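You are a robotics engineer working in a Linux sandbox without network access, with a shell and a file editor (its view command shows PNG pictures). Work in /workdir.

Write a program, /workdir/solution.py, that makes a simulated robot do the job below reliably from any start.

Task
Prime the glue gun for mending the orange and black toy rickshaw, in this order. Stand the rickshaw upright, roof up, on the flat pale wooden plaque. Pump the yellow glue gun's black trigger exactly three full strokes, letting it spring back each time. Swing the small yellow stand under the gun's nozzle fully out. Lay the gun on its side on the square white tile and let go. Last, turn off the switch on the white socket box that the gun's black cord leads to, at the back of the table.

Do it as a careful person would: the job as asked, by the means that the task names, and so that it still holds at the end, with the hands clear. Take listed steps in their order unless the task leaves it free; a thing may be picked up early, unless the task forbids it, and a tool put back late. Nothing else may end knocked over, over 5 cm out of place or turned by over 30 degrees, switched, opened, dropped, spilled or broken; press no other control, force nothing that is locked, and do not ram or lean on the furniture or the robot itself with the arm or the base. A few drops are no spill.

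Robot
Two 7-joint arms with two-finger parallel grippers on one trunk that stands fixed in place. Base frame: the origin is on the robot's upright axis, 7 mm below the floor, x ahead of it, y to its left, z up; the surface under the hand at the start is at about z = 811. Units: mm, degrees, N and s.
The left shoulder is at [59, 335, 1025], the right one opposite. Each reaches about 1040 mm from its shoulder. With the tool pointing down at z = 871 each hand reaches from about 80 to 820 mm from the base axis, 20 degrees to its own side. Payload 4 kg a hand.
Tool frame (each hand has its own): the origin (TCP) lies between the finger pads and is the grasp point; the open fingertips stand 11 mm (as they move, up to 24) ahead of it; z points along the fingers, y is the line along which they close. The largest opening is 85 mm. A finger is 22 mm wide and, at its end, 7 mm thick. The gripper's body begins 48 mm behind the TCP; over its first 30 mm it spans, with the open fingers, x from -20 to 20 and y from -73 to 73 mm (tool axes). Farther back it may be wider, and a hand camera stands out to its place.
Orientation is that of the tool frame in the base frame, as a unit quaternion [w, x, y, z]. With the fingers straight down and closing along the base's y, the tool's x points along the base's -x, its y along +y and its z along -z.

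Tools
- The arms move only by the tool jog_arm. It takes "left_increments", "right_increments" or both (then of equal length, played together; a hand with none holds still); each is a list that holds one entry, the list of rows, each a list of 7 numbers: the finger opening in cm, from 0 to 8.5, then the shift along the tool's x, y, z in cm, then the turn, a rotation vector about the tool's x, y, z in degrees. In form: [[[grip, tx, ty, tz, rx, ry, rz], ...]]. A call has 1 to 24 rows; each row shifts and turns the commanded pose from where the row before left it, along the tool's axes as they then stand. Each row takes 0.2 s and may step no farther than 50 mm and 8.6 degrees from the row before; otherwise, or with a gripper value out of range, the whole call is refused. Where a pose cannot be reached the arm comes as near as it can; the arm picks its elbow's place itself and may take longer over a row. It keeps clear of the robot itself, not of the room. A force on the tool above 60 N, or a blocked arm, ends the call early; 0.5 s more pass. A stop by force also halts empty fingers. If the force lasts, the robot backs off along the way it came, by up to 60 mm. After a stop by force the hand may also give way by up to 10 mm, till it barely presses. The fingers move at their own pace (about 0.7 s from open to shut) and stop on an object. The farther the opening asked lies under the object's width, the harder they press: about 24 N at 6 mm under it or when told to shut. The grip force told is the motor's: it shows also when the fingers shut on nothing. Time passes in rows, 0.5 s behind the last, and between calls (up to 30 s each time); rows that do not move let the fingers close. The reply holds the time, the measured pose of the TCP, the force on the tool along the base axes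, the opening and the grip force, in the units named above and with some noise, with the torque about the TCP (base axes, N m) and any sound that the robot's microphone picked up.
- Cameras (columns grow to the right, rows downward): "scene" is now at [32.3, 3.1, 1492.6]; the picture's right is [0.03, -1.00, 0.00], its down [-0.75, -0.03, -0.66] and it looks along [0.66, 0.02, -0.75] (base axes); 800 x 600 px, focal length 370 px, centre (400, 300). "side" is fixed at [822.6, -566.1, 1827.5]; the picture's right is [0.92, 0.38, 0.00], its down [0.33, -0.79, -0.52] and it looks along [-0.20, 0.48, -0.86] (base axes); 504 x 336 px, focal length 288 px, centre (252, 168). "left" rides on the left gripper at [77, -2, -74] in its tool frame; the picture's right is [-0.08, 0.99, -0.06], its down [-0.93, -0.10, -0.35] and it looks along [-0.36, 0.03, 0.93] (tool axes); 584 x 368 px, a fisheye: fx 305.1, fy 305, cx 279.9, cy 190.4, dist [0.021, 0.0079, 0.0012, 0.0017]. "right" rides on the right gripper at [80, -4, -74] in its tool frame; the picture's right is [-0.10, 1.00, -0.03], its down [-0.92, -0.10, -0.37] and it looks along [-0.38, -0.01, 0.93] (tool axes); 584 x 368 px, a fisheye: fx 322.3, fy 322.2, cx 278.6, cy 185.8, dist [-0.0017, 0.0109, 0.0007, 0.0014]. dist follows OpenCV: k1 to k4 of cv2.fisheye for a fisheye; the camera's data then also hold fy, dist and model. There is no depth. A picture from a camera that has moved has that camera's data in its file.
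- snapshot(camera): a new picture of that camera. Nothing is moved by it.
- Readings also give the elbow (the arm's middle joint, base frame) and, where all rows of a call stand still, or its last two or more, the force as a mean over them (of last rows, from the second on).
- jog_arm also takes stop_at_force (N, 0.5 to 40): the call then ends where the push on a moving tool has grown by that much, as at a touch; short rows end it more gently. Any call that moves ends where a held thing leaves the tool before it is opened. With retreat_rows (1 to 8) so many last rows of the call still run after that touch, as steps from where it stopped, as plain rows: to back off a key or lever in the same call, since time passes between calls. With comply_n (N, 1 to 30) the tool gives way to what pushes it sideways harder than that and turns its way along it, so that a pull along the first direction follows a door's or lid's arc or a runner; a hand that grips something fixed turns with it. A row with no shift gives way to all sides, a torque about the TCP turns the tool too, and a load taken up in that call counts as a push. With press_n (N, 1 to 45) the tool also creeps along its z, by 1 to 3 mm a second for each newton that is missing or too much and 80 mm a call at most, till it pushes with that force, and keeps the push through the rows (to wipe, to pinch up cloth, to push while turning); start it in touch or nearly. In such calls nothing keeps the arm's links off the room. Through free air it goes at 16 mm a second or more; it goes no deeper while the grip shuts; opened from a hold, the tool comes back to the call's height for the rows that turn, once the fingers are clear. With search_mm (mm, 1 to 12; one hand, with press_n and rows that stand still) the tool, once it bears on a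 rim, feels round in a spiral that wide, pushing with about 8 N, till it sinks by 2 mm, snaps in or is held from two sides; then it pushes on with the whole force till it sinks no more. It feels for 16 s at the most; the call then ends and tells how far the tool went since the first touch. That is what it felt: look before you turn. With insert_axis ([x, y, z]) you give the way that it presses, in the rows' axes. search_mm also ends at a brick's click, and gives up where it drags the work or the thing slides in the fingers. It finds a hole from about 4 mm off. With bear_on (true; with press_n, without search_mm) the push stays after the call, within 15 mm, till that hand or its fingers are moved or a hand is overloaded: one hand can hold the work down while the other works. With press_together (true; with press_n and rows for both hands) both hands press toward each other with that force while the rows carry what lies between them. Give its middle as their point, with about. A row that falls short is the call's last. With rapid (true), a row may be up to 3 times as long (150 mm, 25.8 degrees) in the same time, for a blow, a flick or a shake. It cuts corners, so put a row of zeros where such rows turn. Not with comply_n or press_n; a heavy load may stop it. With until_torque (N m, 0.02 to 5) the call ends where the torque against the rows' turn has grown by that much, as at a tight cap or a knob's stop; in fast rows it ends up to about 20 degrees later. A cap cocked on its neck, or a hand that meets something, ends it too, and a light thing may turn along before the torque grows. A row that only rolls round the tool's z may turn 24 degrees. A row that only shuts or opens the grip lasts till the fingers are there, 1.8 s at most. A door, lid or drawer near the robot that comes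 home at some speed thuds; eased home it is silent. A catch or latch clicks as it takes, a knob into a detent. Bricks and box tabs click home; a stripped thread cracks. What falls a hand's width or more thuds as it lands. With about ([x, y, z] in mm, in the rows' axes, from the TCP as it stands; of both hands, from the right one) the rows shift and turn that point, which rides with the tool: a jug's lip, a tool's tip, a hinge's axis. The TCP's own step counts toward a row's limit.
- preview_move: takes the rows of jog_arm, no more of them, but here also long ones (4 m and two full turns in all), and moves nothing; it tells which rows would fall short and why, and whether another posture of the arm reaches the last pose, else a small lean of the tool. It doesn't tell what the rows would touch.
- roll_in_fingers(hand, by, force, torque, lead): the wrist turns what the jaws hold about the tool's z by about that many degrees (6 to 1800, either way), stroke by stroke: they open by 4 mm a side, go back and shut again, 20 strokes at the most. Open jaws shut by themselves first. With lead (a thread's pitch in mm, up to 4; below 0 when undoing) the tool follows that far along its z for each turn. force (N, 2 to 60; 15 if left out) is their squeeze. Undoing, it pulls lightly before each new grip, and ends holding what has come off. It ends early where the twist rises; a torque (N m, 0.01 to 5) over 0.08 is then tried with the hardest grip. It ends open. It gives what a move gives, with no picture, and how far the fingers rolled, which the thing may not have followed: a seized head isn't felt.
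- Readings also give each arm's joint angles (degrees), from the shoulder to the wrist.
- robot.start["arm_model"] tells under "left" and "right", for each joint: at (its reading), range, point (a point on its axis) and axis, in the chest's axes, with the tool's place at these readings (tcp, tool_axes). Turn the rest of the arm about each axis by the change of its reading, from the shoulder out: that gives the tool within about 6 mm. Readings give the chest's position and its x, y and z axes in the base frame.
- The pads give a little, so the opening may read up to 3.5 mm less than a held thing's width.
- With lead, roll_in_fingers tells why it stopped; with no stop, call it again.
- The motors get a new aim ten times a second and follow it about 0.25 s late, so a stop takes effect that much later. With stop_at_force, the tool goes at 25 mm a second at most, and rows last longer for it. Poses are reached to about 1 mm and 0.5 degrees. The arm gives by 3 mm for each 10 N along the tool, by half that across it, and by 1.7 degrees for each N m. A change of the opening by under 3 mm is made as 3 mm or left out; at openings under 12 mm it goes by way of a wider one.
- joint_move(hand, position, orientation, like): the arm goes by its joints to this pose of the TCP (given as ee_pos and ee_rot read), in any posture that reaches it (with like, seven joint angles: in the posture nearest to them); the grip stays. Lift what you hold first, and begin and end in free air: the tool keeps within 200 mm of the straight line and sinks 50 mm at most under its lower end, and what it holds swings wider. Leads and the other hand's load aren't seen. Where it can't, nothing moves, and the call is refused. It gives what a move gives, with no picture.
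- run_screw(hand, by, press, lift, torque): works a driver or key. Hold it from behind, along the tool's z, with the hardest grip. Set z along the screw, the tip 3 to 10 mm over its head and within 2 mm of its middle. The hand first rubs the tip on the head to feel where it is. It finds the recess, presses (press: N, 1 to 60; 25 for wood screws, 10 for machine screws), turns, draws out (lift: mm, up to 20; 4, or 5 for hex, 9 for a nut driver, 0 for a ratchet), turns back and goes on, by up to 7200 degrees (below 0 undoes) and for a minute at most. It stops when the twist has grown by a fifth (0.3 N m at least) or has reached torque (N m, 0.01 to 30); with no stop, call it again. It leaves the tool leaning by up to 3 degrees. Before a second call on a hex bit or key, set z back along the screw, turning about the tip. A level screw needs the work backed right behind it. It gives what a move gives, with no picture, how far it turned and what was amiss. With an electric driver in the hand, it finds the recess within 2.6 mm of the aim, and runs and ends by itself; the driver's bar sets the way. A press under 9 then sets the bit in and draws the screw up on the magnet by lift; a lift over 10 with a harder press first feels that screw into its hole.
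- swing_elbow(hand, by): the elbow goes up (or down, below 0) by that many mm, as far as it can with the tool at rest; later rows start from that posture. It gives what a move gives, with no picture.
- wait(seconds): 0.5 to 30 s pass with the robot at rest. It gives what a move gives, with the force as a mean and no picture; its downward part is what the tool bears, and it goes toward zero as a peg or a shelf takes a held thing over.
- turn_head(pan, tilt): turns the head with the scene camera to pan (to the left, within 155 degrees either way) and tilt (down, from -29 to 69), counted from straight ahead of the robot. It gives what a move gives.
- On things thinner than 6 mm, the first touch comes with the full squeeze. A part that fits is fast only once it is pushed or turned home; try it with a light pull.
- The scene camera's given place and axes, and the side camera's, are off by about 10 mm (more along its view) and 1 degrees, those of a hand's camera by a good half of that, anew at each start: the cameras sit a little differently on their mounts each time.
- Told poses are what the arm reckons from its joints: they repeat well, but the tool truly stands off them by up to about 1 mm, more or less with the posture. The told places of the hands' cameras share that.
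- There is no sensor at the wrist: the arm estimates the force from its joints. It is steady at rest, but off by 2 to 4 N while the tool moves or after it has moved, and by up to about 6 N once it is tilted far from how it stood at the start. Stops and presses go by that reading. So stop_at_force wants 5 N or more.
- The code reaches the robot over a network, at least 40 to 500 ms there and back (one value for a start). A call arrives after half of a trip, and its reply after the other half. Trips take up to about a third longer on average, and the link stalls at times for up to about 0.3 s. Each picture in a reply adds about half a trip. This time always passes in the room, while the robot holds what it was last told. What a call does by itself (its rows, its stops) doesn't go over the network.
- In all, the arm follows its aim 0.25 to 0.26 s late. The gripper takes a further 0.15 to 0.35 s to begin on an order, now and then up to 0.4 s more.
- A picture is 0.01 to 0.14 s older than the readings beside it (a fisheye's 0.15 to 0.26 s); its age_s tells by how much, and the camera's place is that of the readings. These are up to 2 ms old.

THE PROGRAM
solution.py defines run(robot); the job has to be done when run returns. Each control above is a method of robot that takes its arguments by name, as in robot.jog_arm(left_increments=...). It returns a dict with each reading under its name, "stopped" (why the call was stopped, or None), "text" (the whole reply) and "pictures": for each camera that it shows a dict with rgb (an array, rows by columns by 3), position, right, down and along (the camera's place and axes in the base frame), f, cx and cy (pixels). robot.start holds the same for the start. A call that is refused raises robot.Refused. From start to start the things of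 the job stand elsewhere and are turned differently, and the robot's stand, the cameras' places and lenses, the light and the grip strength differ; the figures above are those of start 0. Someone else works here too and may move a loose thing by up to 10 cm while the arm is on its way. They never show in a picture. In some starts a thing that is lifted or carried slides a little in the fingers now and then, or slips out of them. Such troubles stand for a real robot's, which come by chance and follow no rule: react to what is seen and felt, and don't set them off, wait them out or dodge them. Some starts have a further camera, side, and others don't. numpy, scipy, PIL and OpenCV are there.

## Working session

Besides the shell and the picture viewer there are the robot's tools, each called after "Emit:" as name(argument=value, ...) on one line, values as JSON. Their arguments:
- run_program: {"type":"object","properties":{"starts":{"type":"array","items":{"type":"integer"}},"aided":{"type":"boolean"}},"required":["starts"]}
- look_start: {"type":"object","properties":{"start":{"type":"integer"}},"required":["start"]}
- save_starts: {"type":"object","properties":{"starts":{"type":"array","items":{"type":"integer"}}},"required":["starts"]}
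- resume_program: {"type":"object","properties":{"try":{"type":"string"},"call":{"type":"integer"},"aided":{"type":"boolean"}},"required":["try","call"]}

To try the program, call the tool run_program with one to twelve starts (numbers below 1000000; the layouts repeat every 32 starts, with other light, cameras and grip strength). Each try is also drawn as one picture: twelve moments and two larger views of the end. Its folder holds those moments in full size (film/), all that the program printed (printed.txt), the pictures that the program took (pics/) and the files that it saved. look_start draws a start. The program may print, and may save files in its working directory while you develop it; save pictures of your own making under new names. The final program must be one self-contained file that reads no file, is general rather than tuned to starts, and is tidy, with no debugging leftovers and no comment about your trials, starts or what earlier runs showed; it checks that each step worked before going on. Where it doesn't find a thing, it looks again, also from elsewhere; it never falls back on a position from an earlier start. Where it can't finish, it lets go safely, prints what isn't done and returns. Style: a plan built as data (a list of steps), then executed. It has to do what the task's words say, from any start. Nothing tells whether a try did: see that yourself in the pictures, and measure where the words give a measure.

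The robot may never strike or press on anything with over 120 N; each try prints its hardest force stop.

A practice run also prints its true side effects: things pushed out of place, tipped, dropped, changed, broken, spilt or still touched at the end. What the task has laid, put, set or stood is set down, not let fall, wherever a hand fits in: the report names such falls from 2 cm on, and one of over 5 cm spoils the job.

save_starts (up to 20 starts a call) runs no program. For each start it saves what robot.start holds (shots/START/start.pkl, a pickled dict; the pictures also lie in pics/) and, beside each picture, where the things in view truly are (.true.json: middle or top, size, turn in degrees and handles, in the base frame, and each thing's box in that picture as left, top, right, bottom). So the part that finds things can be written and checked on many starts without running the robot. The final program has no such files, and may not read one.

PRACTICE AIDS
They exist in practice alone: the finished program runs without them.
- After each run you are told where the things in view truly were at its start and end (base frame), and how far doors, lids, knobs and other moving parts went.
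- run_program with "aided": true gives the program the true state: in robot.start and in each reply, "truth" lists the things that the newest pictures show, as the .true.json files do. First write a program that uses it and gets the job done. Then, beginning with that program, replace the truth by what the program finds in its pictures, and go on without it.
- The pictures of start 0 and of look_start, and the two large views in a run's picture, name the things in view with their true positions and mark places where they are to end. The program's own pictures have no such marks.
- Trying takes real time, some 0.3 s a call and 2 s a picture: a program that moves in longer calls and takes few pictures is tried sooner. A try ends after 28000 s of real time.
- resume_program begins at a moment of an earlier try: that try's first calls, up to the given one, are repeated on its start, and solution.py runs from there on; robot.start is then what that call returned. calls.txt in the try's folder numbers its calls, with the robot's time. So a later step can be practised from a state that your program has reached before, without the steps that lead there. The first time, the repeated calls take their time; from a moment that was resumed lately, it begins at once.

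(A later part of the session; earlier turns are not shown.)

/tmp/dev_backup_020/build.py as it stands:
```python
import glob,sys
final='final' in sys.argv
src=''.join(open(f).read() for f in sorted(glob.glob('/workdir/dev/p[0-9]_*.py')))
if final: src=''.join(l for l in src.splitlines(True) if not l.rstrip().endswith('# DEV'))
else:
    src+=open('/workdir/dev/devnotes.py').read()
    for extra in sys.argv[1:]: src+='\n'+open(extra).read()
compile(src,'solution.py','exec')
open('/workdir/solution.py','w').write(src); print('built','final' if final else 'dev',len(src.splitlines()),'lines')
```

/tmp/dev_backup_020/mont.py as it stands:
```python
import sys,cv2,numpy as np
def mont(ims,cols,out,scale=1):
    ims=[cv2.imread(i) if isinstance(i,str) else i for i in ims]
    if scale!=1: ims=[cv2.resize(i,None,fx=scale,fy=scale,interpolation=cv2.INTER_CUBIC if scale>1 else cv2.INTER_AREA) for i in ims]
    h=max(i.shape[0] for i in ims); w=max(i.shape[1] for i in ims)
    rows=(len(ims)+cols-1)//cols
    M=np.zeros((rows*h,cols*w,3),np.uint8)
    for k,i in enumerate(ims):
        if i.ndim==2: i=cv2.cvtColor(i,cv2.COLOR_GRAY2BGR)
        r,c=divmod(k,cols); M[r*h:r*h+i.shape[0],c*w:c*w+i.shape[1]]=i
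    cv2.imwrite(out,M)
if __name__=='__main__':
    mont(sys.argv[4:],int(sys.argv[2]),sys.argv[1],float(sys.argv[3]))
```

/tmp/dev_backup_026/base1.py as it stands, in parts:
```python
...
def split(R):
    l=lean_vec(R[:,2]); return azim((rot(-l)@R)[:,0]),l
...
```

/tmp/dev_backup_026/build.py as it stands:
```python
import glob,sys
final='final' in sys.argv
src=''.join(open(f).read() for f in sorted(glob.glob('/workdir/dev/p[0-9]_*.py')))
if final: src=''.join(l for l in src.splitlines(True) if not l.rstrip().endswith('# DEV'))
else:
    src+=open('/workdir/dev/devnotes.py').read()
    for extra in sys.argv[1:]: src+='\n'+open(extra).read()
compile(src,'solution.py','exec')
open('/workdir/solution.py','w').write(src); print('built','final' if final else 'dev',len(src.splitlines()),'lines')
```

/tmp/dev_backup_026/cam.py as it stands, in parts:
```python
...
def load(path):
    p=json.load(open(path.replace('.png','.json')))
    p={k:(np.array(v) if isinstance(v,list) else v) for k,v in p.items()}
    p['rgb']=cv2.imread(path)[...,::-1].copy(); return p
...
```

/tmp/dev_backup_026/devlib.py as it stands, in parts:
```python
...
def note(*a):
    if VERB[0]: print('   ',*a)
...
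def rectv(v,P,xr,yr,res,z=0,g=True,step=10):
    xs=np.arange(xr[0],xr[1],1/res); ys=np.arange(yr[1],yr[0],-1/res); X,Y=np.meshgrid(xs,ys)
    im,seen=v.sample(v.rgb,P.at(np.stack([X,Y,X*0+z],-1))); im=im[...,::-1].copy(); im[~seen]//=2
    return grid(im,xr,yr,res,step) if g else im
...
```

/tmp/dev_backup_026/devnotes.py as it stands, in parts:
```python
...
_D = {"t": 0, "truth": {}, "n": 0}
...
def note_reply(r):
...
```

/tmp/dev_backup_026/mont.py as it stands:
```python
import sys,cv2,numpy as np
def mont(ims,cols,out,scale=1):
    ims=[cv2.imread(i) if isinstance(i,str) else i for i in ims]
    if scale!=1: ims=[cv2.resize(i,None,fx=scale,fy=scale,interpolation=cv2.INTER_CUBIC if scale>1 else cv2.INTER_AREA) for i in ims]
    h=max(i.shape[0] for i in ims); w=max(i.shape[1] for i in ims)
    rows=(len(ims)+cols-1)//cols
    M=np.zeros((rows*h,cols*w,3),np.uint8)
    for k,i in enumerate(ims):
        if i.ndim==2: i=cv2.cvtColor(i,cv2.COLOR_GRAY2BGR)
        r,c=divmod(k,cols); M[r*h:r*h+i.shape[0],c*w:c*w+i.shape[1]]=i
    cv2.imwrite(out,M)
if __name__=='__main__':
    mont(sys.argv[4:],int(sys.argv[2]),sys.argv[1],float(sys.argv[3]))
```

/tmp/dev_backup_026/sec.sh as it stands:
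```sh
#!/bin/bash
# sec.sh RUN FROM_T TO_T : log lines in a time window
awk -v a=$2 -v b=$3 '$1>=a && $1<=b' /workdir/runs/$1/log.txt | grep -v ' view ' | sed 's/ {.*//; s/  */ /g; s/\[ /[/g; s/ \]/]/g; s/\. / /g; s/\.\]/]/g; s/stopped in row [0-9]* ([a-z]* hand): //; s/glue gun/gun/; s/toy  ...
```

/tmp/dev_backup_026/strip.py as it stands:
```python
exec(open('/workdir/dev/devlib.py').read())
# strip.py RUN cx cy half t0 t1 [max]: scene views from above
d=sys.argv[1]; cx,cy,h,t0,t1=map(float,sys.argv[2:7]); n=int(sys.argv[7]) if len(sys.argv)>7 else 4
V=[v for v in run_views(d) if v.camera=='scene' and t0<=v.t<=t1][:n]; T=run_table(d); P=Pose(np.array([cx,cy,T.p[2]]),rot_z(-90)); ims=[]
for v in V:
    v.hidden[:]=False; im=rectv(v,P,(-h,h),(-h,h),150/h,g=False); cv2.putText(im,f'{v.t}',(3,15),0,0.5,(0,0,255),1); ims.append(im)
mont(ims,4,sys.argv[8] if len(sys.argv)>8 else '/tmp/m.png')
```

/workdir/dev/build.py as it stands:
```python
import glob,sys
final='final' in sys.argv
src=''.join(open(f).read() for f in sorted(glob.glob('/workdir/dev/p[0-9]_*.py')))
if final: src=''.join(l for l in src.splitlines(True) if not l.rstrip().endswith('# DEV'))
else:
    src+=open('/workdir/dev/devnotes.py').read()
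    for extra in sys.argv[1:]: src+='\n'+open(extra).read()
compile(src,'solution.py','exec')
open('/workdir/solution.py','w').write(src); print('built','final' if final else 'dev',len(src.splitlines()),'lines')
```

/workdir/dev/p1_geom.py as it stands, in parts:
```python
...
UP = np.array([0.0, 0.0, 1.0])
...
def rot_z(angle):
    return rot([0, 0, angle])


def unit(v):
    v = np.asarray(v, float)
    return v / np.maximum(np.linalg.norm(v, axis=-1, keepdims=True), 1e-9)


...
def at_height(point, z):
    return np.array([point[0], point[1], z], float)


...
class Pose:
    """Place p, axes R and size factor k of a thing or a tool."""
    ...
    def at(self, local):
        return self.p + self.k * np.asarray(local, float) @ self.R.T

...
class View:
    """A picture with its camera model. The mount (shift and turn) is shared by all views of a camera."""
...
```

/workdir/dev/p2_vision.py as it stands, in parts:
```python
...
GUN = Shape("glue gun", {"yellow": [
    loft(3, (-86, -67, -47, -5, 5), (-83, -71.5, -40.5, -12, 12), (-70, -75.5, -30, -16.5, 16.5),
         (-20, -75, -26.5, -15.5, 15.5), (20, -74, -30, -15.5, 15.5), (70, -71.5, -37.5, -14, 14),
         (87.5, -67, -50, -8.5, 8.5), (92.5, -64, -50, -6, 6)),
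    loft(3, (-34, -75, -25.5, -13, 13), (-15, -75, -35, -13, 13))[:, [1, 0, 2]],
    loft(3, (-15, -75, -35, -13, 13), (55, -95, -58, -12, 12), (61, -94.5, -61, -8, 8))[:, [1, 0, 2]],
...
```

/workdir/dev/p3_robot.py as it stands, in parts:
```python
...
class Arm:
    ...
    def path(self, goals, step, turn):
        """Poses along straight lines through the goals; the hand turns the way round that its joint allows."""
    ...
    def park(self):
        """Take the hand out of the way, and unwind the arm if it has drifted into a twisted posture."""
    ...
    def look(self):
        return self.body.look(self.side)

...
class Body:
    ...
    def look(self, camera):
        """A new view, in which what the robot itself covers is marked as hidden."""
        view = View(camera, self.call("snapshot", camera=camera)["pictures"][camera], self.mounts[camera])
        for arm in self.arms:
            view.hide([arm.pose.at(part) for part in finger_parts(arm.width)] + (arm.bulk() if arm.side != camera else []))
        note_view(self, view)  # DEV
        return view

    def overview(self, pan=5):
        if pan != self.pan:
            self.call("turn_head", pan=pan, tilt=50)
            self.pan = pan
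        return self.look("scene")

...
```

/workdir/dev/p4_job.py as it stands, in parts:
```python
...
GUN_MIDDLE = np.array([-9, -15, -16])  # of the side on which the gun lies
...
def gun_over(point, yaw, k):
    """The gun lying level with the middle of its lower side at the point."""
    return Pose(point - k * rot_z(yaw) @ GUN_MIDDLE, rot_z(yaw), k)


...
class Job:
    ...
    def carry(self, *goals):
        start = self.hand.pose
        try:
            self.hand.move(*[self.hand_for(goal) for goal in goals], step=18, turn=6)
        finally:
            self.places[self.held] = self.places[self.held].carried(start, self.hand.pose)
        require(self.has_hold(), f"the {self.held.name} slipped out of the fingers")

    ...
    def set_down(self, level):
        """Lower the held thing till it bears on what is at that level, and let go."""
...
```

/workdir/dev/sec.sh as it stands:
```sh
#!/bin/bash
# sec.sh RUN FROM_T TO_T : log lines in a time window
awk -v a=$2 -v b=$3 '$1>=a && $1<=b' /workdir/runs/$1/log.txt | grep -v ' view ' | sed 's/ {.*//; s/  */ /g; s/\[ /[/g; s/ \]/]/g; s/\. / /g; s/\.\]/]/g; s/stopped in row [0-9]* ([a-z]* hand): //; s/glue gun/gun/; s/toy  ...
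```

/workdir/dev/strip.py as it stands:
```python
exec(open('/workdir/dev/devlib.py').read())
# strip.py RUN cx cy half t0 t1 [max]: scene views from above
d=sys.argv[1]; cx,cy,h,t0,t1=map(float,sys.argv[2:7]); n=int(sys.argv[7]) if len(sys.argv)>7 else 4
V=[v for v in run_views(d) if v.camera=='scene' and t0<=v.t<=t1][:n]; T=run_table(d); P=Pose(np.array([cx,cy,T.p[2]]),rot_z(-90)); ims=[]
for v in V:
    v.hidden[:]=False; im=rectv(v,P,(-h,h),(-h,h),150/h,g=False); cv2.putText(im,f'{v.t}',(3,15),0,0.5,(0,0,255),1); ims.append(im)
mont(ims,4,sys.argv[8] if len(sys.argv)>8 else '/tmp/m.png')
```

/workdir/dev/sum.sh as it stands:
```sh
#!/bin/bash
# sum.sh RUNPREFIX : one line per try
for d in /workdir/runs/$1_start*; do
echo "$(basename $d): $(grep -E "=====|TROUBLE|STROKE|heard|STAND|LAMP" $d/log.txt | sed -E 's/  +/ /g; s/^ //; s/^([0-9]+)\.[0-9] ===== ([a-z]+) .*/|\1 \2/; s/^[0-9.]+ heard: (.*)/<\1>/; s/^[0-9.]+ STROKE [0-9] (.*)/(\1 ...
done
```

Emit:
run_program(starts=[8,10,19,20,21,45], aided=true)

```text
start 8: the program ran to its end; ended at 336 s after 153 calls; force stops 0; side effects: none; picture: runs/029_start8/film.png
truly, at the start (base frame, mm): toy rickshaw middle [927.0, 282.0, 775.0], turned 173.0 degrees; wooden plaque middle [696.0, 343.0, 752.0], turned -4.0 degrees; glue gun trigger middle [848.0, -1.0, 766.0], slid to -0.0 (shut 0.0, open 14.0); glue gun stand middle [907.0, -51.0, 775.0], turned to 0.0 degrees (shut 0.0, open 80.0); glue gun middle [870.0, 2.0, 767.0], turned -31.0 degrees; ceramic tile middle [527.0, 53.0, 749.0], turned 116.0 degrees; socket switch middle [806.0, -524.0, 795.0], turned to 10.0 degrees (shut -10.0, open 10.0); clay pot middle [616.0, -275.0, 779.0], turned -129.0 degrees; glue gun cord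 middle [651.0, -163.0, 752.0]; front axle middle [667.0, -183.0, 758.0], turned to 0.0 degrees (shut 0.0, open 360.0); toy truck middle [682.0, -154.0, 770.0], turned -117.0 degrees; rear axle middle [697.0, -123.0, 758.0], turned to 0.0 degrees (shut 0.0, open 360.0)
truly, at the end (base frame, mm): toy rickshaw middle [696.0, 344.0, 787.0], turned 175.0 degrees; wooden plaque middle [696.0, 343.0, 752.0], turned -4.0 degrees; glue gun trigger middle [537.0, 53.0, 766.0], slid to -0.0 (shut 0.0, open 14.0); glue gun stand middle [480.0, 19.0, 763.0], turned to 80.0 degrees (shut 0.0, open 80.0); glue gun middle [534.0, 31.0, 762.0], turned -135.0 degrees; ceramic tile middle [523.0, 52.0, 749.0], turned 116.0 degrees; socket switch middle [805.0, -523.0, 795.0], turned to -10.0 degrees (shut -10.0, open 10.0); gift card middle [503.0, -622.0, 806.0], its own corners [[507.0, -550.0, 805.0], [437.0, -651.0, 805.0], [498.0, -694.0, 805.0], [568.0, -591.0, 805.0]], 100% lying open
truly, parts that move: glue gun trigger slides from 0 (shut) to 14 (open) mm: -0 at the start, -0 to 13.7 on the way, -0 at the end; glue gun stand turns from 0 (shut) to 80 (open) degrees: 0 at the start, 0 to 80 on the way, 80 at the end; socket switch turns from -10 (shut) to 10 (open) degrees: 10 at the start, -10 to 10 on the way, -10 at the end; front axle turns from 0 (shut) to 360 (open) degrees: 0 at the start, 0 to 0 on the way, 0 at the end; rear axle turns from 0 (shut) to 360 (open) degrees: 0 at the start, 0 to 0 on the way, 0 at the end; spray bottle trigger turns from 0 (shut) to 20 (open) degrees: -0 at the start, -0 to -0 on the way, -0 at the end
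All steps done.

start 10: the program ran to its end; ended at 365 s after 179 calls; force stops 0; side effects: none; picture: runs/029_start10/film.png
truly, at the start (base frame, mm): toy rickshaw middle [959.0, 329.0, 838.0], turned -81.0 degrees; wooden plaque middle [829.0, 427.0, 813.0], turned 5.0 degrees; glue gun trigger middle [859.0, 10.0, 828.0], slid to -0.0 (shut 0.0, open 15.0); glue gun stand middle [922.0, -43.0, 838.0], turned to 0.0 degrees (shut 0.0, open 80.0); glue gun middle [882.0, 14.0, 829.0], turned -31.0 degrees; ceramic tile middle [551.0, 159.0, 810.0], turned 109.0 degrees; socket switch middle [817.0, -551.0, 859.0], turned to 10.0 degrees (shut -10.0, open 10.0); clay pot middle [611.0, -285.0, 842.0], turned -128.0 degrees; front axle middle [666.0, -186.0, 819.0], turned to 0.0 degrees (shut 0.0, open 360.0); toy truck middle [681.0, -155.0, 832.0], turned -116.0 degrees; glue gun cord middle [661.0, -190.0, 813.0]; rear axle middle [697.0, -122.0, 819.0], turned to 0.0 degrees (shut 0.0, open 360.0)
truly, at the end (base frame, mm): toy rickshaw middle [830.0, 428.0, 850.0], turned 4.0 degrees; wooden plaque middle [829.0, 427.0, 813.0], turned 5.0 degrees; glue gun trigger middle [537.0, 169.0, 831.0], slid to -0.0 (shut 0.0, open 15.0); glue gun stand middle [471.0, 143.0, 829.0], turned to 80.0 degrees (shut 0.0, open 80.0); glue gun middle [530.0, 146.0, 831.0], turned -144.0 degrees; ceramic tile middle [533.0, 166.0, 810.0], turned 107.0 degrees; socket switch middle [816.0, -551.0, 859.0], turned to -10.0 degrees (shut -10.0, open 10.0); gift card middle [491.0, -658.0, 871.0], its own corners [[496.0, -581.0, 869.0], [421.0, -691.0, 869.0], [487.0, -736.0, 869.0], [561.0, -626.0, 869.0]], 100% lying open
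truly, parts that move: glue gun trigger slides from 0 (shut) to 15 (open) mm: -0 at the start, -0 to 14.7 on the way, -0 at the end; glue gun stand turns from 0 (shut) to 80 (open) degrees: 0 at the start, 0 to 80 on the way, 80 at the end; socket switch turns from -10 (shut) to 10 (open) degrees: 10 at the start, -10 to 10 on the way, -10 at the end; front axle turns from 0 (shut) to 360 (open) degrees: 0 at the start, 0 to 0 on the way, 0 at the end; rear axle turns from 0 (shut) to 360 (open) degrees: 0 at the start, 0 to 0 on the way, 0 at the end; spray bottle trigger turns from 0 (shut) to 20 (open) degrees: -0 at the start, -0 to -0 on the way, -0 at the end
pump the trigger three full strokes: the right hand fell short
All steps done.

start 19: the program ran to its end; ended at 284 s after 157 calls; force stops 0; side effects: none; picture: runs/029_start19/film.png
truly, at the start (base frame, mm): toy rickshaw middle [505.0, 366.0, 806.0], turned 137.0 degrees; wooden plaque middle [366.0, 356.0, 782.0], turned 78.0 degrees; glue gun trigger middle [658.0, 161.0, 796.0], slid to -0.0 (shut 0.0, open 14.0); glue gun stand middle [739.0, 155.0, 806.0], turned to 0.0 degrees (shut 0.0, open 80.0); glue gun middle [675.0, 177.0, 798.0], turned 5.0 degrees; ceramic tile middle [376.0, 189.0, 779.0], turned 43.0 degrees; socket switch middle [947.0, -309.0, 827.0], turned to 10.0 degrees (shut -10.0, open 10.0); toy truck middle [612.0, -73.0, 801.0], turned -80.0 degrees; rear axle middle [606.0, -37.0, 788.0], turned to 0.0 degrees (shut 0.0, open 360.0); front axle middle [617.0, -106.0, 788.0], turned to 0.0 degrees (shut 0.0, open 360.0); glue gun cord middle [615.0, -113.0, 782.0]; clay pot middle [631.0, -216.0, 811.0], turned -92.0 degrees; yellow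 paint jar middle [739.0, 216.0, 795.0], turned -152.0 degrees; red paint jar middle [748.0, 247.0, 795.0], turned -120.0 degrees; toy wheel middle [752.0, 357.0, 778.0], turned -92.0 degrees; blue paint jar middle [772.0, 220.0, 795.0], turned -162.0 degrees
truly, at the end (base frame, mm): toy rickshaw middle [368.0, 360.0, 819.0], turned 77.0 degrees; wooden plaque middle [366.0, 356.0, 782.0], turned 78.0 degrees; glue gun trigger middle [384.0, 194.0, 798.0], slid to -0.0 (shut 0.0, open 14.0); glue gun stand middle [342.0, 139.0, 798.0], turned to 80.0 degrees (shut 0.0, open 80.0); glue gun middle [390.0, 172.0, 798.0], turned -112.0 degrees; ceramic tile middle [376.0, 189.0, 779.0], turned 43.0 degrees; socket switch middle [946.0, -309.0, 827.0], turned to -10.0 degrees (shut -10.0, open 10.0); toy wheel middle [384.0, 321.0, 797.0], turned 51.0 degrees
truly, parts that move: glue gun trigger slides from 0 (shut) to 14 (open) mm: -0 at the start, -0 to 14 on the way, -0 at the end; glue gun stand turns from 0 (shut) to 80 (open) degrees: 0 at the start, 0 to 80 on the way, 80 at the end; socket switch turns from -10 (shut) to 10 (open) degrees: 10 at the start, -10 to 10 on the way, -10 at the end; rear axle turns from 0 (shut) to 360 (open) degrees: 0 at the start, 0 to 0 on the way, 0 at the end; front axle turns from 0 (shut) to 360 (open) degrees: 0 at the start, 0 to 0 on the way, 0 at the end; spray bottle trigger turns from 0 (shut) to 20 (open) degrees: -0 at the start, -0 to -0 on the way, -0 at the end
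All steps done.

start 20: the program ran to its end; ended at 366 s after 179 calls; force stops 0; side effects: none; picture: runs/029_start20/film.png
truly, at the start (base frame, mm): toy rickshaw middle [499.0, 486.0, 853.0], turned 3.0 degrees; wooden plaque middle [243.0, 475.0, 827.0], turned 32.0 degrees; glue gun trigger middle [589.0, 77.0, 843.0], slid to -0.0 (shut 0.0, open 15.0); glue gun stand middle [674.0, 76.0, 853.0], turned to 0.0 degrees (shut 0.0, open 80.0); glue gun middle [605.0, 95.0, 845.0], turned 9.0 degrees; ceramic tile middle [331.0, -108.0, 825.0], turned -141.0 degrees; socket switch middle [924.0, -394.0, 875.0], turned to 10.0 degrees (shut -10.0, open 10.0); toy truck middle [557.0, -171.0, 848.0], turned -76.0 degrees; rear axle middle [548.0, -134.0, 834.0], turned to 0.0 degrees (shut 0.0, open 360.0); glue gun cord middle [542.0, -203.0, 828.0]; toy wheel middle [464.0, 459.0, 830.0], turned -1.0 degrees; front axle middle [565.0, -205.0, 834.0], turned to 0.0 degrees (shut 0.0, open 360.0); toy wheel middle [673.0, 288.0, 824.0], turned -88.0 degrees; red paint jar middle [677.0, 173.0, 841.0], turned -116.0 degrees; toy wheel middle [685.0, 305.0, 824.0], turned -63.0 degrees; yellow paint jar middle [669.0, 139.0, 841.0], turned -148.0 degrees
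truly, at the end (base frame, mm): toy rickshaw middle [244.0, 475.0, 866.0], turned -15.0 degrees; wooden plaque middle [243.0, 475.0, 827.0], turned 32.0 degrees; glue gun trigger middle [335.0, -100.0, 841.0], slid to -0.0 (shut 0.0, open 15.0); glue gun stand middle [294.0, -160.0, 842.0], turned to 80.0 degrees (shut 0.0, open 80.0); glue gun middle [343.0, -123.0, 839.0], turned -110.0 degrees; ceramic tile middle [284.0, -128.0, 825.0], turned -156.0 degrees; socket switch middle [923.0, -394.0, 875.0], turned to -10.0 degrees (shut -10.0, open 10.0); toy wheel middle [203.0, 460.0, 843.0], turned -40.0 degrees; clay pot middle [588.0, -319.0, 858.0], turned -88.0 degrees
truly, parts that move: glue gun trigger slides from 0 (shut) to 15 (open) mm: -0 at the start, -0 to 15.1 on the way, -0 at the end; glue gun stand turns from 0 (shut) to 80 (open) degrees: 0 at the start, 0 to 80 on the way, 80 at the end; socket switch turns from -10 (shut) to 10 (open) degrees: 10 at the start, -10 to 10 on the way, -10 at the end; rear axle turns from 0 (shut) to 360 (open) degrees: 0 at the start, 0 to 0 on the way, 0 at the end; front axle turns from 0 (shut) to 360 (open) degrees: 0 at the start, 0 to 0 on the way, 0 at the end; spray bottle trigger turns from 0 (shut) to 20 (open) degrees: -0 at the start, -0 to -0 on the way, -0 at the end
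All steps done.

start 21: the program ran to its end; ended at 273 s after 143 calls; force stops 0; side effects: none; picture: runs/029_start21/film.png
truly, at the start (base frame, mm): toy rickshaw middle [453.0, 453.0, 834.0], turned 78.0 degrees; wooden plaque middle [346.0, 594.0, 808.0], turned -155.0 degrees; glue gun trigger middle [573.0, 168.0, 824.0], slid to -0.0 (shut 0.0, open 15.0); glue gun stand middle [655.0, 174.0, 833.0], turned to 0.0 degrees (shut 0.0, open 80.0); glue gun middle [587.0, 187.0, 825.0], turned 13.0 degrees; ceramic tile middle [258.0, -48.0, 806.0], turned 148.0 degrees; socket switch middle [934.0, -263.0, 855.0], turned to 10.0 degrees (shut -10.0, open 10.0); toy truck middle [561.0, -75.0, 828.0], turned -72.0 degrees; rear axle middle [550.0, -39.0, 815.0], turned to 0.0 degrees (shut 0.0, open 360.0); toy wheel middle [638.0, 379.0, 805.0], turned -84.0 degrees; toy wheel middle [648.0, 397.0, 805.0], turned -59.0 degrees; toy wheel middle [662.0, 381.0, 805.0], turned -34.0 degrees; front axle middle [572.0, -107.0, 815.0], turned to 0.0 degrees (shut 0.0, open 360.0); red paint jar middle [651.0, 268.0, 822.0], turned -112.0 degrees; glue gun cord middle [587.0, -116.0, 809.0]; newspaper middle [697.0, 482.0, 803.0], its own corners [[557.0, 650.0, 826.0], [560.0, 294.0, 809.0], [847.0, 305.0, 802.0], [834.0, 670.0, 807.0]], 100% lying open
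truly, at the end (base frame, mm): toy rickshaw middle [344.0, 594.0, 846.0], turned 23.0 degrees; wooden plaque middle [346.0, 594.0, 808.0], turned -155.0 degrees; glue gun trigger middle [263.0, -38.0, 823.0], slid to -0.0 (shut 0.0, open 15.0); glue gun stand middle [227.0, -99.0, 824.0], turned to 80.0 degrees (shut 0.0, open 80.0); glue gun middle [272.0, -60.0, 822.0], turned -106.0 degrees; ceramic tile middle [258.0, -48.0, 806.0], turned 148.0 degrees; socket switch middle [933.0, -263.0, 855.0], turned to -10.0 degrees (shut -10.0, open 10.0); toy wheel middle [321.0, 558.0, 824.0], turned 3.0 degrees
truly, parts that move: glue gun trigger slides from 0 (shut) to 15 (open) mm: -0 at the start, -0 to 14.7 on the way, -0 at the end; glue gun stand turns from 0 (shut) to 80 (open) degrees: 0 at the start, 0 to 80 on the way, 80 at the end; socket switch turns from -10 (shut) to 10 (open) degrees: 10 at the start, -10 to 10 on the way, -10 at the end; rear axle turns from 0 (shut) to 360 (open) degrees: 0 at the start, 0 to 0 on the way, 0 at the end; front axle turns from 0 (shut) to 360 (open) degrees: 0 at the start, 0 to 0 on the way, 0 at the end; spray bottle trigger turns from 0 (shut) to 20 (open) degrees: -0 at the start, -0 to -0 on the way, -0 at the end
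All steps done.

start 45: the program ran to its end; ended at 277 s after 145 calls; force stops 0; side effects: none; picture: runs/029_start45/film.png
truly, at the start (base frame, mm): toy rickshaw middle [533.0, 347.0, 852.0], turned -160.0 degrees; wooden plaque middle [289.0, 631.0, 826.0], turned -96.0 degrees; glue gun trigger middle [611.0, 110.0, 841.0], slid to -0.0 (shut 0.0, open 15.0); glue gun stand middle [695.0, 111.0, 851.0], turned to 0.0 degrees (shut 0.0, open 80.0); glue gun middle [627.0, 128.0, 843.0], turned 10.0 degrees; ceramic tile middle [270.0, -111.0, 823.0], turned -14.0 degrees; socket switch middle [953.0, -352.0, 873.0], turned to 10.0 degrees (shut -10.0, open 10.0); red paint jar middle [697.0, 208.0, 840.0], turned -115.0 degrees; yellow paint jar middle [690.0, 174.0, 840.0], turned -147.0 degrees; toy wheel middle [690.0, 322.0, 822.0], turned -87.0 degrees; toy wheel middle [702.0, 339.0, 822.0], turned -62.0 degrees; toy wheel middle [715.0, 322.0, 822.0], turned -37.0 degrees; orange paint jar middle [732.0, 215.0, 840.0], turned -122.0 degrees; blue paint jar middle [724.0, 181.0, 840.0], turned -157.0 degrees; rear axle middle [574.0, -100.0, 832.0], turned to 0.0 degrees (shut 0.0, open 360.0); toy truck middle [584.0, -137.0, 846.0], turned -75.0 degrees
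truly, at the end (base frame, mm): toy rickshaw middle [289.0, 631.0, 864.0], turned -96.0 degrees; wooden plaque middle [289.0, 631.0, 826.0], turned -96.0 degrees; glue gun trigger middle [276.0, -103.0, 842.0], slid to -0.0 (shut 0.0, open 15.0); glue gun stand middle [236.0, -163.0, 842.0], turned to 80.0 degrees (shut 0.0, open 80.0); glue gun middle [284.0, -126.0, 841.0], turned -110.0 degrees; ceramic tile middle [270.0, -112.0, 823.0], turned -14.0 degrees; socket switch middle [952.0, -352.0, 873.0], turned to -10.0 degrees (shut -10.0, open 10.0)
truly, parts that move: glue gun trigger slides from 0 (shut) to 15 (open) mm: -0 at the start, -0 to 15 on the way, -0 at the end; glue gun stand turns from 0 (shut) to 80 (open) degrees: 0 at the start, 0 to 80 on the way, 80 at the end; socket switch turns from -10 (shut) to 10 (open) degrees: 10 at the start, -10 to 10 on the way, -10 at the end; rear axle turns from 0 (shut) to 360 (open) degrees: 0 at the start, 0 to 0 on the way, 0 at the end; front axle turns from 0 (shut) to 360 (open) degrees: 0 at the start, 0 to 0 on the way, 0 at the end; spray bottle trigger turns from 0 (shut) to 20 (open) degrees: -0 at the start, -0 to -0 on the way, -0 at the end
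All steps done.
```

```bash
cd /workdir && dev/sum.sh 029
```

```text
029_start10: |0 find |94 stand |171 draw |200 pump <click> (1.0 35.1) <click> (2.4 35.5) 238.9 TROUBLE the right hand fell short |247 pump <click> (1.7 34.3) |267 swing 63.0 <click> 134.0 |307 lay |329 turn <click> L 0.6 0.78 
029_start19: |0 find |78 stand |101 draw |129 pump <click> (1.03 41.6) <click> (1.33 40.7) <click> (0.63 42.4) |171 swing 57.0 <click> 141.0 |207 lay |251 turn <click> L 0.63 0.83 
029_start20: |0 find |83 stand |111 draw |136 pump (4.18 27.1) (4.18 28.0) (3.28 28.5) |258 swing 65.0 <click> 136.0 |305 lay |328 turn <click> L 0.57 0.77 
029_start21: |0 find |85 stand |109 draw |136 pump <click> (-0.2 73.8) <click> (-0.2 74.7) <click> (-0.2 73.0) |180 swing 62.0 <click> 130.0 |216 lay |235 turn <click> L 0.59 0.76 
029_start45: |0 find |81 stand |107 draw |133 pump <click> (-0.51 82.8) <click> (-0.51 83.7) <click> (-0.51 84.4) |175 swing 63.0 <click> 137.0 |209 lay |229 turn <click> L 0.58 0.77 
029_start8: |0 find |89 stand |118 draw |150 pump <click> (1.01 43.6) <click> (0.61 38.8) <click> (1.01 41.6) |204 swing 62.0 <click> 132.0 |243 lay |296 turn <click> L 0.57 0.76 
```

```bash
cd /workdir && bash dev/sec.sh 029_start20 305 329 150; grep -E "TRUE ceramic" runs/029_start{10,20}/log.txt runs/022_start10/log.txt; grep -E "=====|TROUBLE" runs/022_start10/log.txt | cut -c1-30 | tr '\n' ' '; python3 dev/strip.py 029_start20 400 -80 230 310 345 3 /tmp/a.png; python3 dev/strip.py 029_start10 650 100 260 170 330 4 /tmp/b.png; python3 -c "
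import sys; sys.path.insert(0,'dev')
from mont import mont; import cv2
mont([cv2.imread('/tmp/a.png'),cv2.imread('/tmp/b.png')],1,'/tmp/m.png')"
```

```text
305.1 mv r [483 -104 976] h -49 l 21 err 0.6 0.3 F [-0.5 -2.2 -0.3] w 0.0 27.2 q [-12, 30, -41, 93, -1, 57, -73] 
305.1 FOLLOW gun 0.82 [498.3 39.8 859.1] yaw -83.7 tilt 0.3 ERR [-1.7 -0.2 0.1] 0.3 0.3
305.1 STAND 136.0
305.1 ===== lay the gun on the tile
310.8 mv r [299 -460 1130] h 30 l 10 err 0.8 0.1 F [0.3 -0.1 -1.9] w 85.3 0.1 q [-55, -14, -19, 103, -6, 81, 67] 
313.2 TRUE gun [419.0, -43.0, 858.0] -97.0 0
313.2 mv l [433 19 872] h 8 l 0 err 1.1 0.3 F [0.2 2.2 -2.3] w 38.8 33.9 q [20, 38, -31, 92, 22, 55, -66] 
313.2 FOLLOW gun 0.96 [417.9 -42.7 858.6] yaw -97.6 tilt 1.6 ERR [-2.1 0.3 0.6] -0.6 1.6
313.2 FOLLOW tile 1.0 [329.6 -108.5 823.3] yaw 38.0 tilt 0.0 ERR [-0.4 0.5 -1.7] -0.0
318.7 TRUE gun [341.0, -123.0, 857.0] -111.0 2
318.7 TRUE tile [286.0, -127.0, 825.0] -155.0 0
318.7 mv l [369 -66 870] h -6 l 2 err 0.8 0.2 F [1.1 2.2 -0.4] w 38.8 33.8 q [31, 42, -35, 88, 24, 59, -65] 
319.9 TRUE gun [342.0, -123.0, 849.0] -111.0 2
319.9 mv l [370 -66 862] h -6 l 2 err 0.7 0.1 F [1.7 2.7 -0.9] w 38.8 33.7 q [31, 43, -34, 88, 24, 58, -65] 
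322.5 TRUE gun [342.0, -123.0, 843.0] -111.0 3
322.5 mv l [370 -66 856] h -6 l 3 err 4.0 0.7 F [1.1 3.2 3.8] w 38.8 33.6 q [31, 44, -34, 88, 24, 58, -65] 
324.9 TRUE gun [343.0, -123.0, 839.0] -110.0 7
324.9 mv l [370 -66 856] h -6 l 3 err 0.4 0.2 F [0.7 1.8 -1.9] w 58.8 0.0 q [31, 43, -34, 88, 24, 58, -65] 
327.1 mv l [374 -66 983] h -6 l 2 err 3.0 0.7 F [0.3 -0.9 -3.8] w 58.8 0.1 q [30, 35, -36, 77, 18, 76, -60] 
328.3 mv l [376 -66 986] h -6 l 3 err 0.5 0.1 F [0.5 0.9 -2.3] w 58.8 0.0 q [30, 36, -36, 75, 18, 77, -60] 
328.3 FOLLOW gun 0.91 [340.9 -122.8 841.3] yaw -110.3 tilt 4.5 ERR [-2.1 0.2 2.3] -0.3 2.0
328.3 FOLLOW tile 0.58 [329 -103 823.3] yaw 31.6 tilt 0.0 ERR [45 25 -1.7] 7.6
328.3 locate tile left [0.04, 0.08, 0.06, 0.0, 0.02, 0.02]
328.3 locate tile scene [0.1, 0.08, 0.03, 0.1, 0.06, 0.05]
328.3 -> [329 -103 823.3] yaw 31.6 tilt 0.0 ERR [45 25 -1.7] 7.6
328.3 ===== turn off the switch on the socket box
runs/029_start10/log.txt: 232.9       TRUE ceramic tile [532.0, 165.0, 810.0] 107.0 0
runs/029_start20/log.txt: 318.7       TRUE ceramic tile [286.0, -127.0, 825.0] -155.0 0
runs/022_start10/log.txt: 218.0       TRUE ceramic tile [499.0, 183.0, 810.0] 108.0 0
runs/022_start10/log.txt: 336.4       TRUE ceramic tile [493.0, 184.0, 810.0] 107.0 0
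   0.0 ===== find the things o   91.9 ===== stand the ricksha  169.9 ===== pump the trigger   200.4 TROUBLE the glue gun is  200.4 ===== pump the trigger   287.9 ===== swing the stand f  320.8 ===== lay the glue gun   343.3 ===== turn off the swit 
```

View /tmp/m.png

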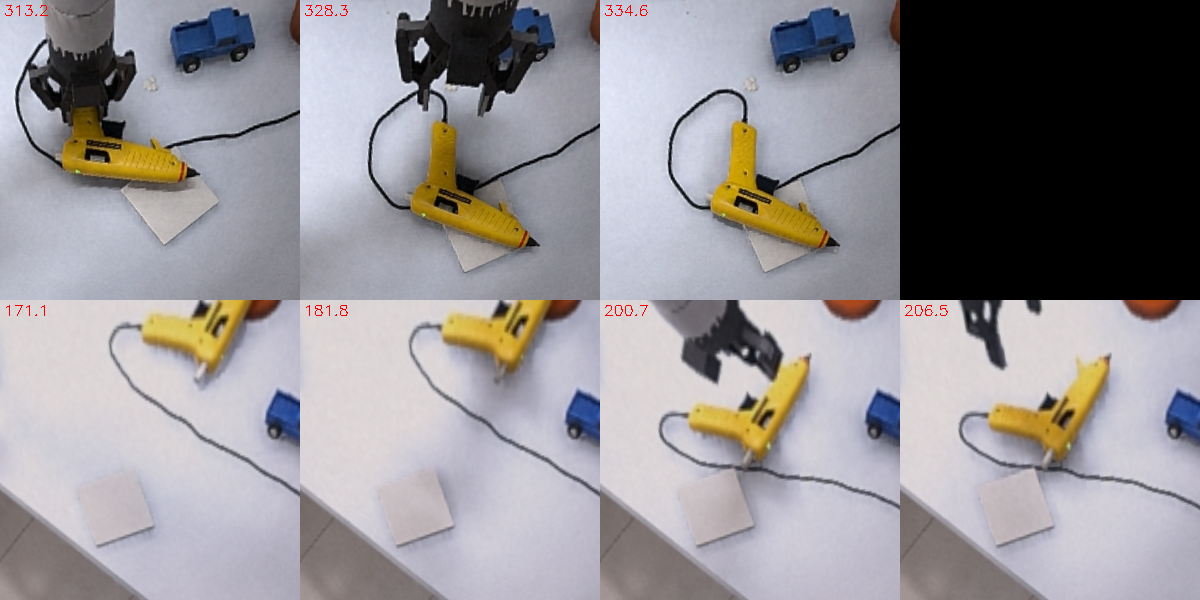

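```bash
cd /workdir && cat > dev/x_cord.py <<'E'
def true_gun():
    T=_D['truth']; g=T['glue gun']; ex=unit(-np.array(T['glue gun trigger']['axis'])); ez=np.array(T['glue gun stand']['axis']); ez=unit(ez-ex*(ex@ez))
    return Pose(np.array(g['centre']),np.c_[ex,np.cross(ez,ex),ez],g['size'][0]/223)
def run(robot):
    job=Job(robot); body=job.body; note_reply(robot.start); hand=job.hand
    body.overview(); t0=np.array(_D['truth']['ceramic tile']['centre']); top=t0+3*UP
    body.headroom=top[2]+170; hand.look()
    job.places[GUN]=g0=true_gun(); k=g0.k; job.held=GUN; job.held_width=38*k; hand.grip=38*k-16
    here=g0.at(GUN_MIDDLE); tr0=np.array(_D['truth']['toy truck']['centre'])
    def rec(*a): T=_D['truth']; note('RES',*a,'tile',np.array(T['ceramic tile']['centre'])-t0,'truck',np.array(T['toy truck']['centre'])-tr0,T['toy truck']['yaw'],'gun',T['glue gun']['yaw'],T['glue gun']['tilt'],true_gun().at(GUN_MIDDLE)-t0)
    for f,yaw,h in STEPS:
        job.carry(gun_over(at_height(here+f*(top-here),top[2]+h),yaw,k)); body.overview(); rec(f,yaw,h)
    job.set_down(top[2]); hand.park(); body.overview(); rec('end')
STEPS=[(0,5,20),(0.1,95,20),(0.45,140,20),(1,145,14)]
E
python3 dev/build.py dev/x_cord.py
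cat > dev/at.sh <<'E'
#!/bin/bash
# at.sh RUN WORD : number of the first call after the step WORD begins
t=$(grep "===== $2" /workdir/runs/$1/log.txt | head -1 | awk '{print $1}'); awk -v t=$t '$2>t-0.1' /workdir/runs/$1/calls.txt | head -${3:-6} | tr '\n' ';'; echo
E
chmod +x dev/at.sh; for r in 028_start15 027_start12 028_start16 029_start21; do dev/at.sh $r lay; done
```

```text
built dev 1460 lines
108 224.2 s jog_arm;109 224.4 s snapshot;110 224.8 s snapshot;111 229.3 s jog_arm;112 231.9 s jog_arm;113 232.1 s snapshot;
108 217.1 s jog_arm;109 217.4 s snapshot;110 217.7 s snapshot;111 221.6 s jog_arm;112 224.3 s joint_move;113 226.0 s jog_arm;
109 221.7 s jog_arm;110 221.9 s snapshot;111 222.2 s snapshot;112 226.8 s jog_arm;113 228.8 s jog_arm;114 229.0 s snapshot;
111 216.1 s jog_arm;112 216.3 s snapshot;113 216.5 s snapshot;114 221.1 s jog_arm;115 224.2 s jog_arm;116 224.3 s snapshot;
```

Emit:
resume_program(try="028_start15", call=111, aided=true)

```text
start 15: the program crashed; ended at 231 s after 3 calls; force stops 0; side effects: glue gun is still touched; picture: runs/030_start15/film.png
truly, at the start (base frame, mm): toy rickshaw middle [542.0, 315.0, 754.0], turned -141.0 degrees; wooden plaque middle [357.0, 208.0, 731.0], turned -112.0 degrees; glue gun trigger middle [637.0, 42.0, 745.0], slid to -0.0 (shut 0.0, open 14.0); glue gun stand middle [713.0, 42.0, 754.0], turned to 0.0 degrees (shut 0.0, open 80.0); glue gun middle [651.0, 58.0, 746.0], turned 9.0 degrees; ceramic tile middle [415.0, -175.0, 728.0], turned -172.0 degrees; socket switch middle [939.0, -378.0, 774.0], turned to 10.0 degrees (shut -10.0, open 10.0); toy truck middle [609.0, -180.0, 749.0], turned -76.0 degrees; rear axle middle [601.0, -147.0, 737.0], turned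 to 0.0 degrees (shut 0.0, open 360.0); front axle middle [617.0, -210.0, 737.0], turned to 0.0 degrees (shut 0.0, open 360.0); glue gun cord middle [615.0, -217.0, 731.0]; clay pot middle [637.0, -313.0, 758.0], turned -88.0 degrees; toy wheel middle [711.0, 232.0, 728.0], turned -88.0 degrees; red paint jar middle [715.0, 129.0, 743.0], turned -116.0 degrees; yellow paint jar middle [709.0, 99.0, 743.0], turned -148.0 degrees; toy wheel middle [722.0, 248.0, 728.0], turned -63.0 degrees
truly, at the end (base frame, mm): toy rickshaw middle [355.0, 206.0, 766.0], turned -113.0 degrees; wooden plaque middle [357.0, 207.0, 731.0], turned -112.0 degrees; glue gun trigger middle [541.0, 23.0, 759.0], slid to -0.0 (shut 0.0, open 14.0); glue gun stand middle [533.0, -42.0, 757.0], turned to 80.0 degrees (shut 0.0, open 80.0); glue gun middle [557.0, 8.0, 760.0], turned -83.0 degrees; ceramic tile middle [415.0, -175.0, 728.0], turned -172.0 degrees; socket switch middle [939.0, -378.0, 774.0], turned to 10.0 degrees (shut -10.0, open 10.0); yellow paint jar middle [709.0, 99.0, 743.0], turned -148.0 degrees; red paint jar middle [715.0, 129.0, 743.0], turned -116.0 degrees; blue paint jar middle [740.0, 105.0, 743.0], turned -158.0 degrees; orange paint jar middle [747.0, 135.0, 743.0], turned -123.0 degrees; rear axle middle [601.0, -147.0, 737.0], turned to 0.0 degrees (shut 0.0, open 360.0); green paint jar middle [769.0, 113.0, 743.0], turned -150.0 degrees; clay saucer middle [772.0, 28.0, 731.0], turned -85.0 degrees; toy wheel middle [711.0, 232.0, 728.0], turned -88.0 degrees; red paint jar cap middle [793.0, 88.0, 731.0], turned -81.0 degrees
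truly, parts that move: glue gun trigger slides from 0 (shut) to 14 (open) mm: -0 at the start, -0 to 13.5 on the way, -0 at the end; glue gun stand turns from 0 (shut) to 80 (open) degrees: 0 at the start, 0 to 80 on the way, 80 at the end; socket switch turns from -10 (shut) to 10 (open) degrees: 10 at the start, 10 to 10 on the way, 10 at the end; rear axle turns from 0 (shut) to 360 (open) degrees: 0 at the start, 0 to 0 on the way, 0 at the end; front axle turns from 0 (shut) to 360 (open) degrees: 0 at the start, 0 to 0 on the way, 0 at the end
Traceback (most recent call last):
  File "solution.py", line 1455, in run
    here=g0.at(GUN_MIDDLE); tr0=np.array(_D['truth']['toy truck']['centre'])
                                         ~~~~~~~~~~~^^^^^^^^^^^^^
KeyError: 'toy truck'
```

Emit:
resume_program(try="028_start16", call=112, aided=true)

```text
start 16: the program crashed; ended at 229 s after 3 calls; force stops 0; side effects: glue gun is still touched; picture: runs/031_start16/film.png
truly, at the start (base frame, mm): toy rickshaw middle [511.0, 406.0, 734.0], turned 179.0 degrees; wooden plaque middle [328.0, 460.0, 712.0], turned 123.0 degrees; glue gun trigger middle [578.0, 126.0, 725.0], slid to -0.0 (shut 0.0, open 13.0); glue gun stand middle [652.0, 127.0, 734.0], turned to 0.0 degrees (shut 0.0, open 80.0); glue gun middle [592.0, 142.0, 727.0], turned 10.0 degrees; ceramic tile middle [339.0, 17.0, 709.0], turned 102.0 degrees; socket switch middle [876.0, -278.0, 753.0], turned to 10.0 degrees (shut -10.0, open 10.0); clay pot middle [583.0, -217.0, 738.0], turned -88.0 degrees; toy truck middle [554.0, -89.0, 729.0], turned -76.0 degrees; front axle middle [562.0, -118.0, 717.0], turned to 0.0 degrees (shut 0.0, open 360.0); glue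 gun cord middle [565.0, -126.0, 712.0]; rear axle middle [546.0, -57.0, 717.0], turned to 0.0 degrees (shut 0.0, open 360.0); toy wheel middle [658.0, 326.0, 709.0], turned -63.0 degrees; toy wheel middle [648.0, 311.0, 709.0], turned -88.0 degrees; newspaper middle [707.0, 399.0, 707.0], its own corners [[594.0, 555.0, 728.0], [574.0, 240.0, 712.0], [830.0, 232.0, 706.0], [840.0, 558.0, 710.0]], 100% lying open; toy wheel middle [670.0, 311.0, 709.0], turned -38.0 degrees
truly, at the end (base frame, mm): toy rickshaw middle [326.0, 461.0, 745.0], turned 168.0 degrees; wooden plaque middle [328.0, 460.0, 712.0], turned 123.0 degrees; glue gun trigger middle [487.0, 107.0, 743.0], slid to -0.0 (shut 0.0, open 13.0); glue gun stand middle [479.0, 44.0, 744.0], turned to 80.0 degrees (shut 0.0, open 80.0); glue gun middle [502.0, 92.0, 743.0], turned -83.0 degrees; ceramic tile middle [339.0, 17.0, 709.0], turned 102.0 degrees; socket switch middle [876.0, -278.0, 753.0], turned to 10.0 degrees (shut -10.0, open 10.0); yellow paint jar middle [647.0, 182.0, 724.0], turned -148.0 degrees; red paint jar middle [653.0, 211.0, 724.0], turned -116.0 degrees; blue paint jar middle [677.0, 188.0, 724.0], turned -158.0 degrees; orange paint jar middle [684.0, 217.0, 724.0], turned -123.0 degrees; clay saucer middle [701.0, 113.0, 712.0], turned -83.0 degrees; rear axle middle [546.0, -57.0, 717.0], turned to 0.0 degrees (shut 0.0, open 360.0); toy wheel middle [648.0, 311.0, 709.0], turned -88.0 degrees; toy wheel middle [658.0, 326.0, 709.0], turned -63.0 degrees; toy truck middle [554.0, -89.0, 729.0], turned -76.0 degrees
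truly, parts that move: glue gun trigger slides from 0 (shut) to 13 (open) mm: -0 at the start, -0 to 13.1 on the way, -0 at the end; glue gun stand turns from 0 (shut) to 80 (open) degrees: 0 at the start, 0 to 80 on the way, 80 at the end; socket switch turns from -10 (shut) to 10 (open) degrees: 10 at the start, 10 to 10 on the way, 10 at the end; front axle turns from 0 (shut) to 360 (open) degrees: 0 at the start, 0 to 0 on the way, 0 at the end; rear axle turns from 0 (shut) to 360 (open) degrees: 0 at the start, 0 to 0 on the way, 0 at the end; steel box lid turns from 0 (shut) to 105 (open) degrees: -0 at the start, -0 to -0 on the way, -0 at the end
Traceback (most recent call last):
  File "solution.py", line 1455, in run
    here=g0.at(GUN_MIDDLE); tr0=np.array(_D['truth']['toy truck']['centre'])
                                         ~~~~~~~~~~~^^^^^^^^^^^^^
KeyError: 'toy truck'
```

```bash
cd /workdir && grep -h RES runs/030_start15/log.txt runs/031_start16/log.txt; cat > dev/top.py <<'E'
exec(open('/workdir/dev/devlib.py').read())
# top.py n RUN... : the last n scene views of each run from above, round the tile
ims=[]; n=int(sys.argv[1])
for d in sys.argv[2:]:
    F=sorted(glob.glob(f'/workdir/runs/{d}/pics/*_scene.png'),key=lambda p:int(os.path.basename(p).split('_')[0]))[-n:]
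    r=pickle.load(open(f'/workdir/runs/{d}/views.pkl','rb')); t=np.array(r['truth']['ceramic tile']['centre'])
    for p in F:
        j=json.load(open(p[:-4]+'.json')); j['rgb']=np.array(Image.open(p).convert('RGB'))
        ims.append(rectv(View('scene',j,np.zeros(6)),Pose(t,rot_z(-90)),(-280,340),(-150,350),0.4,g=False))
mont(ims,n,'/tmp/m.png')
E
python3 dev/top.py 5 030_start15 031_start16
```

```text
(no output)
```

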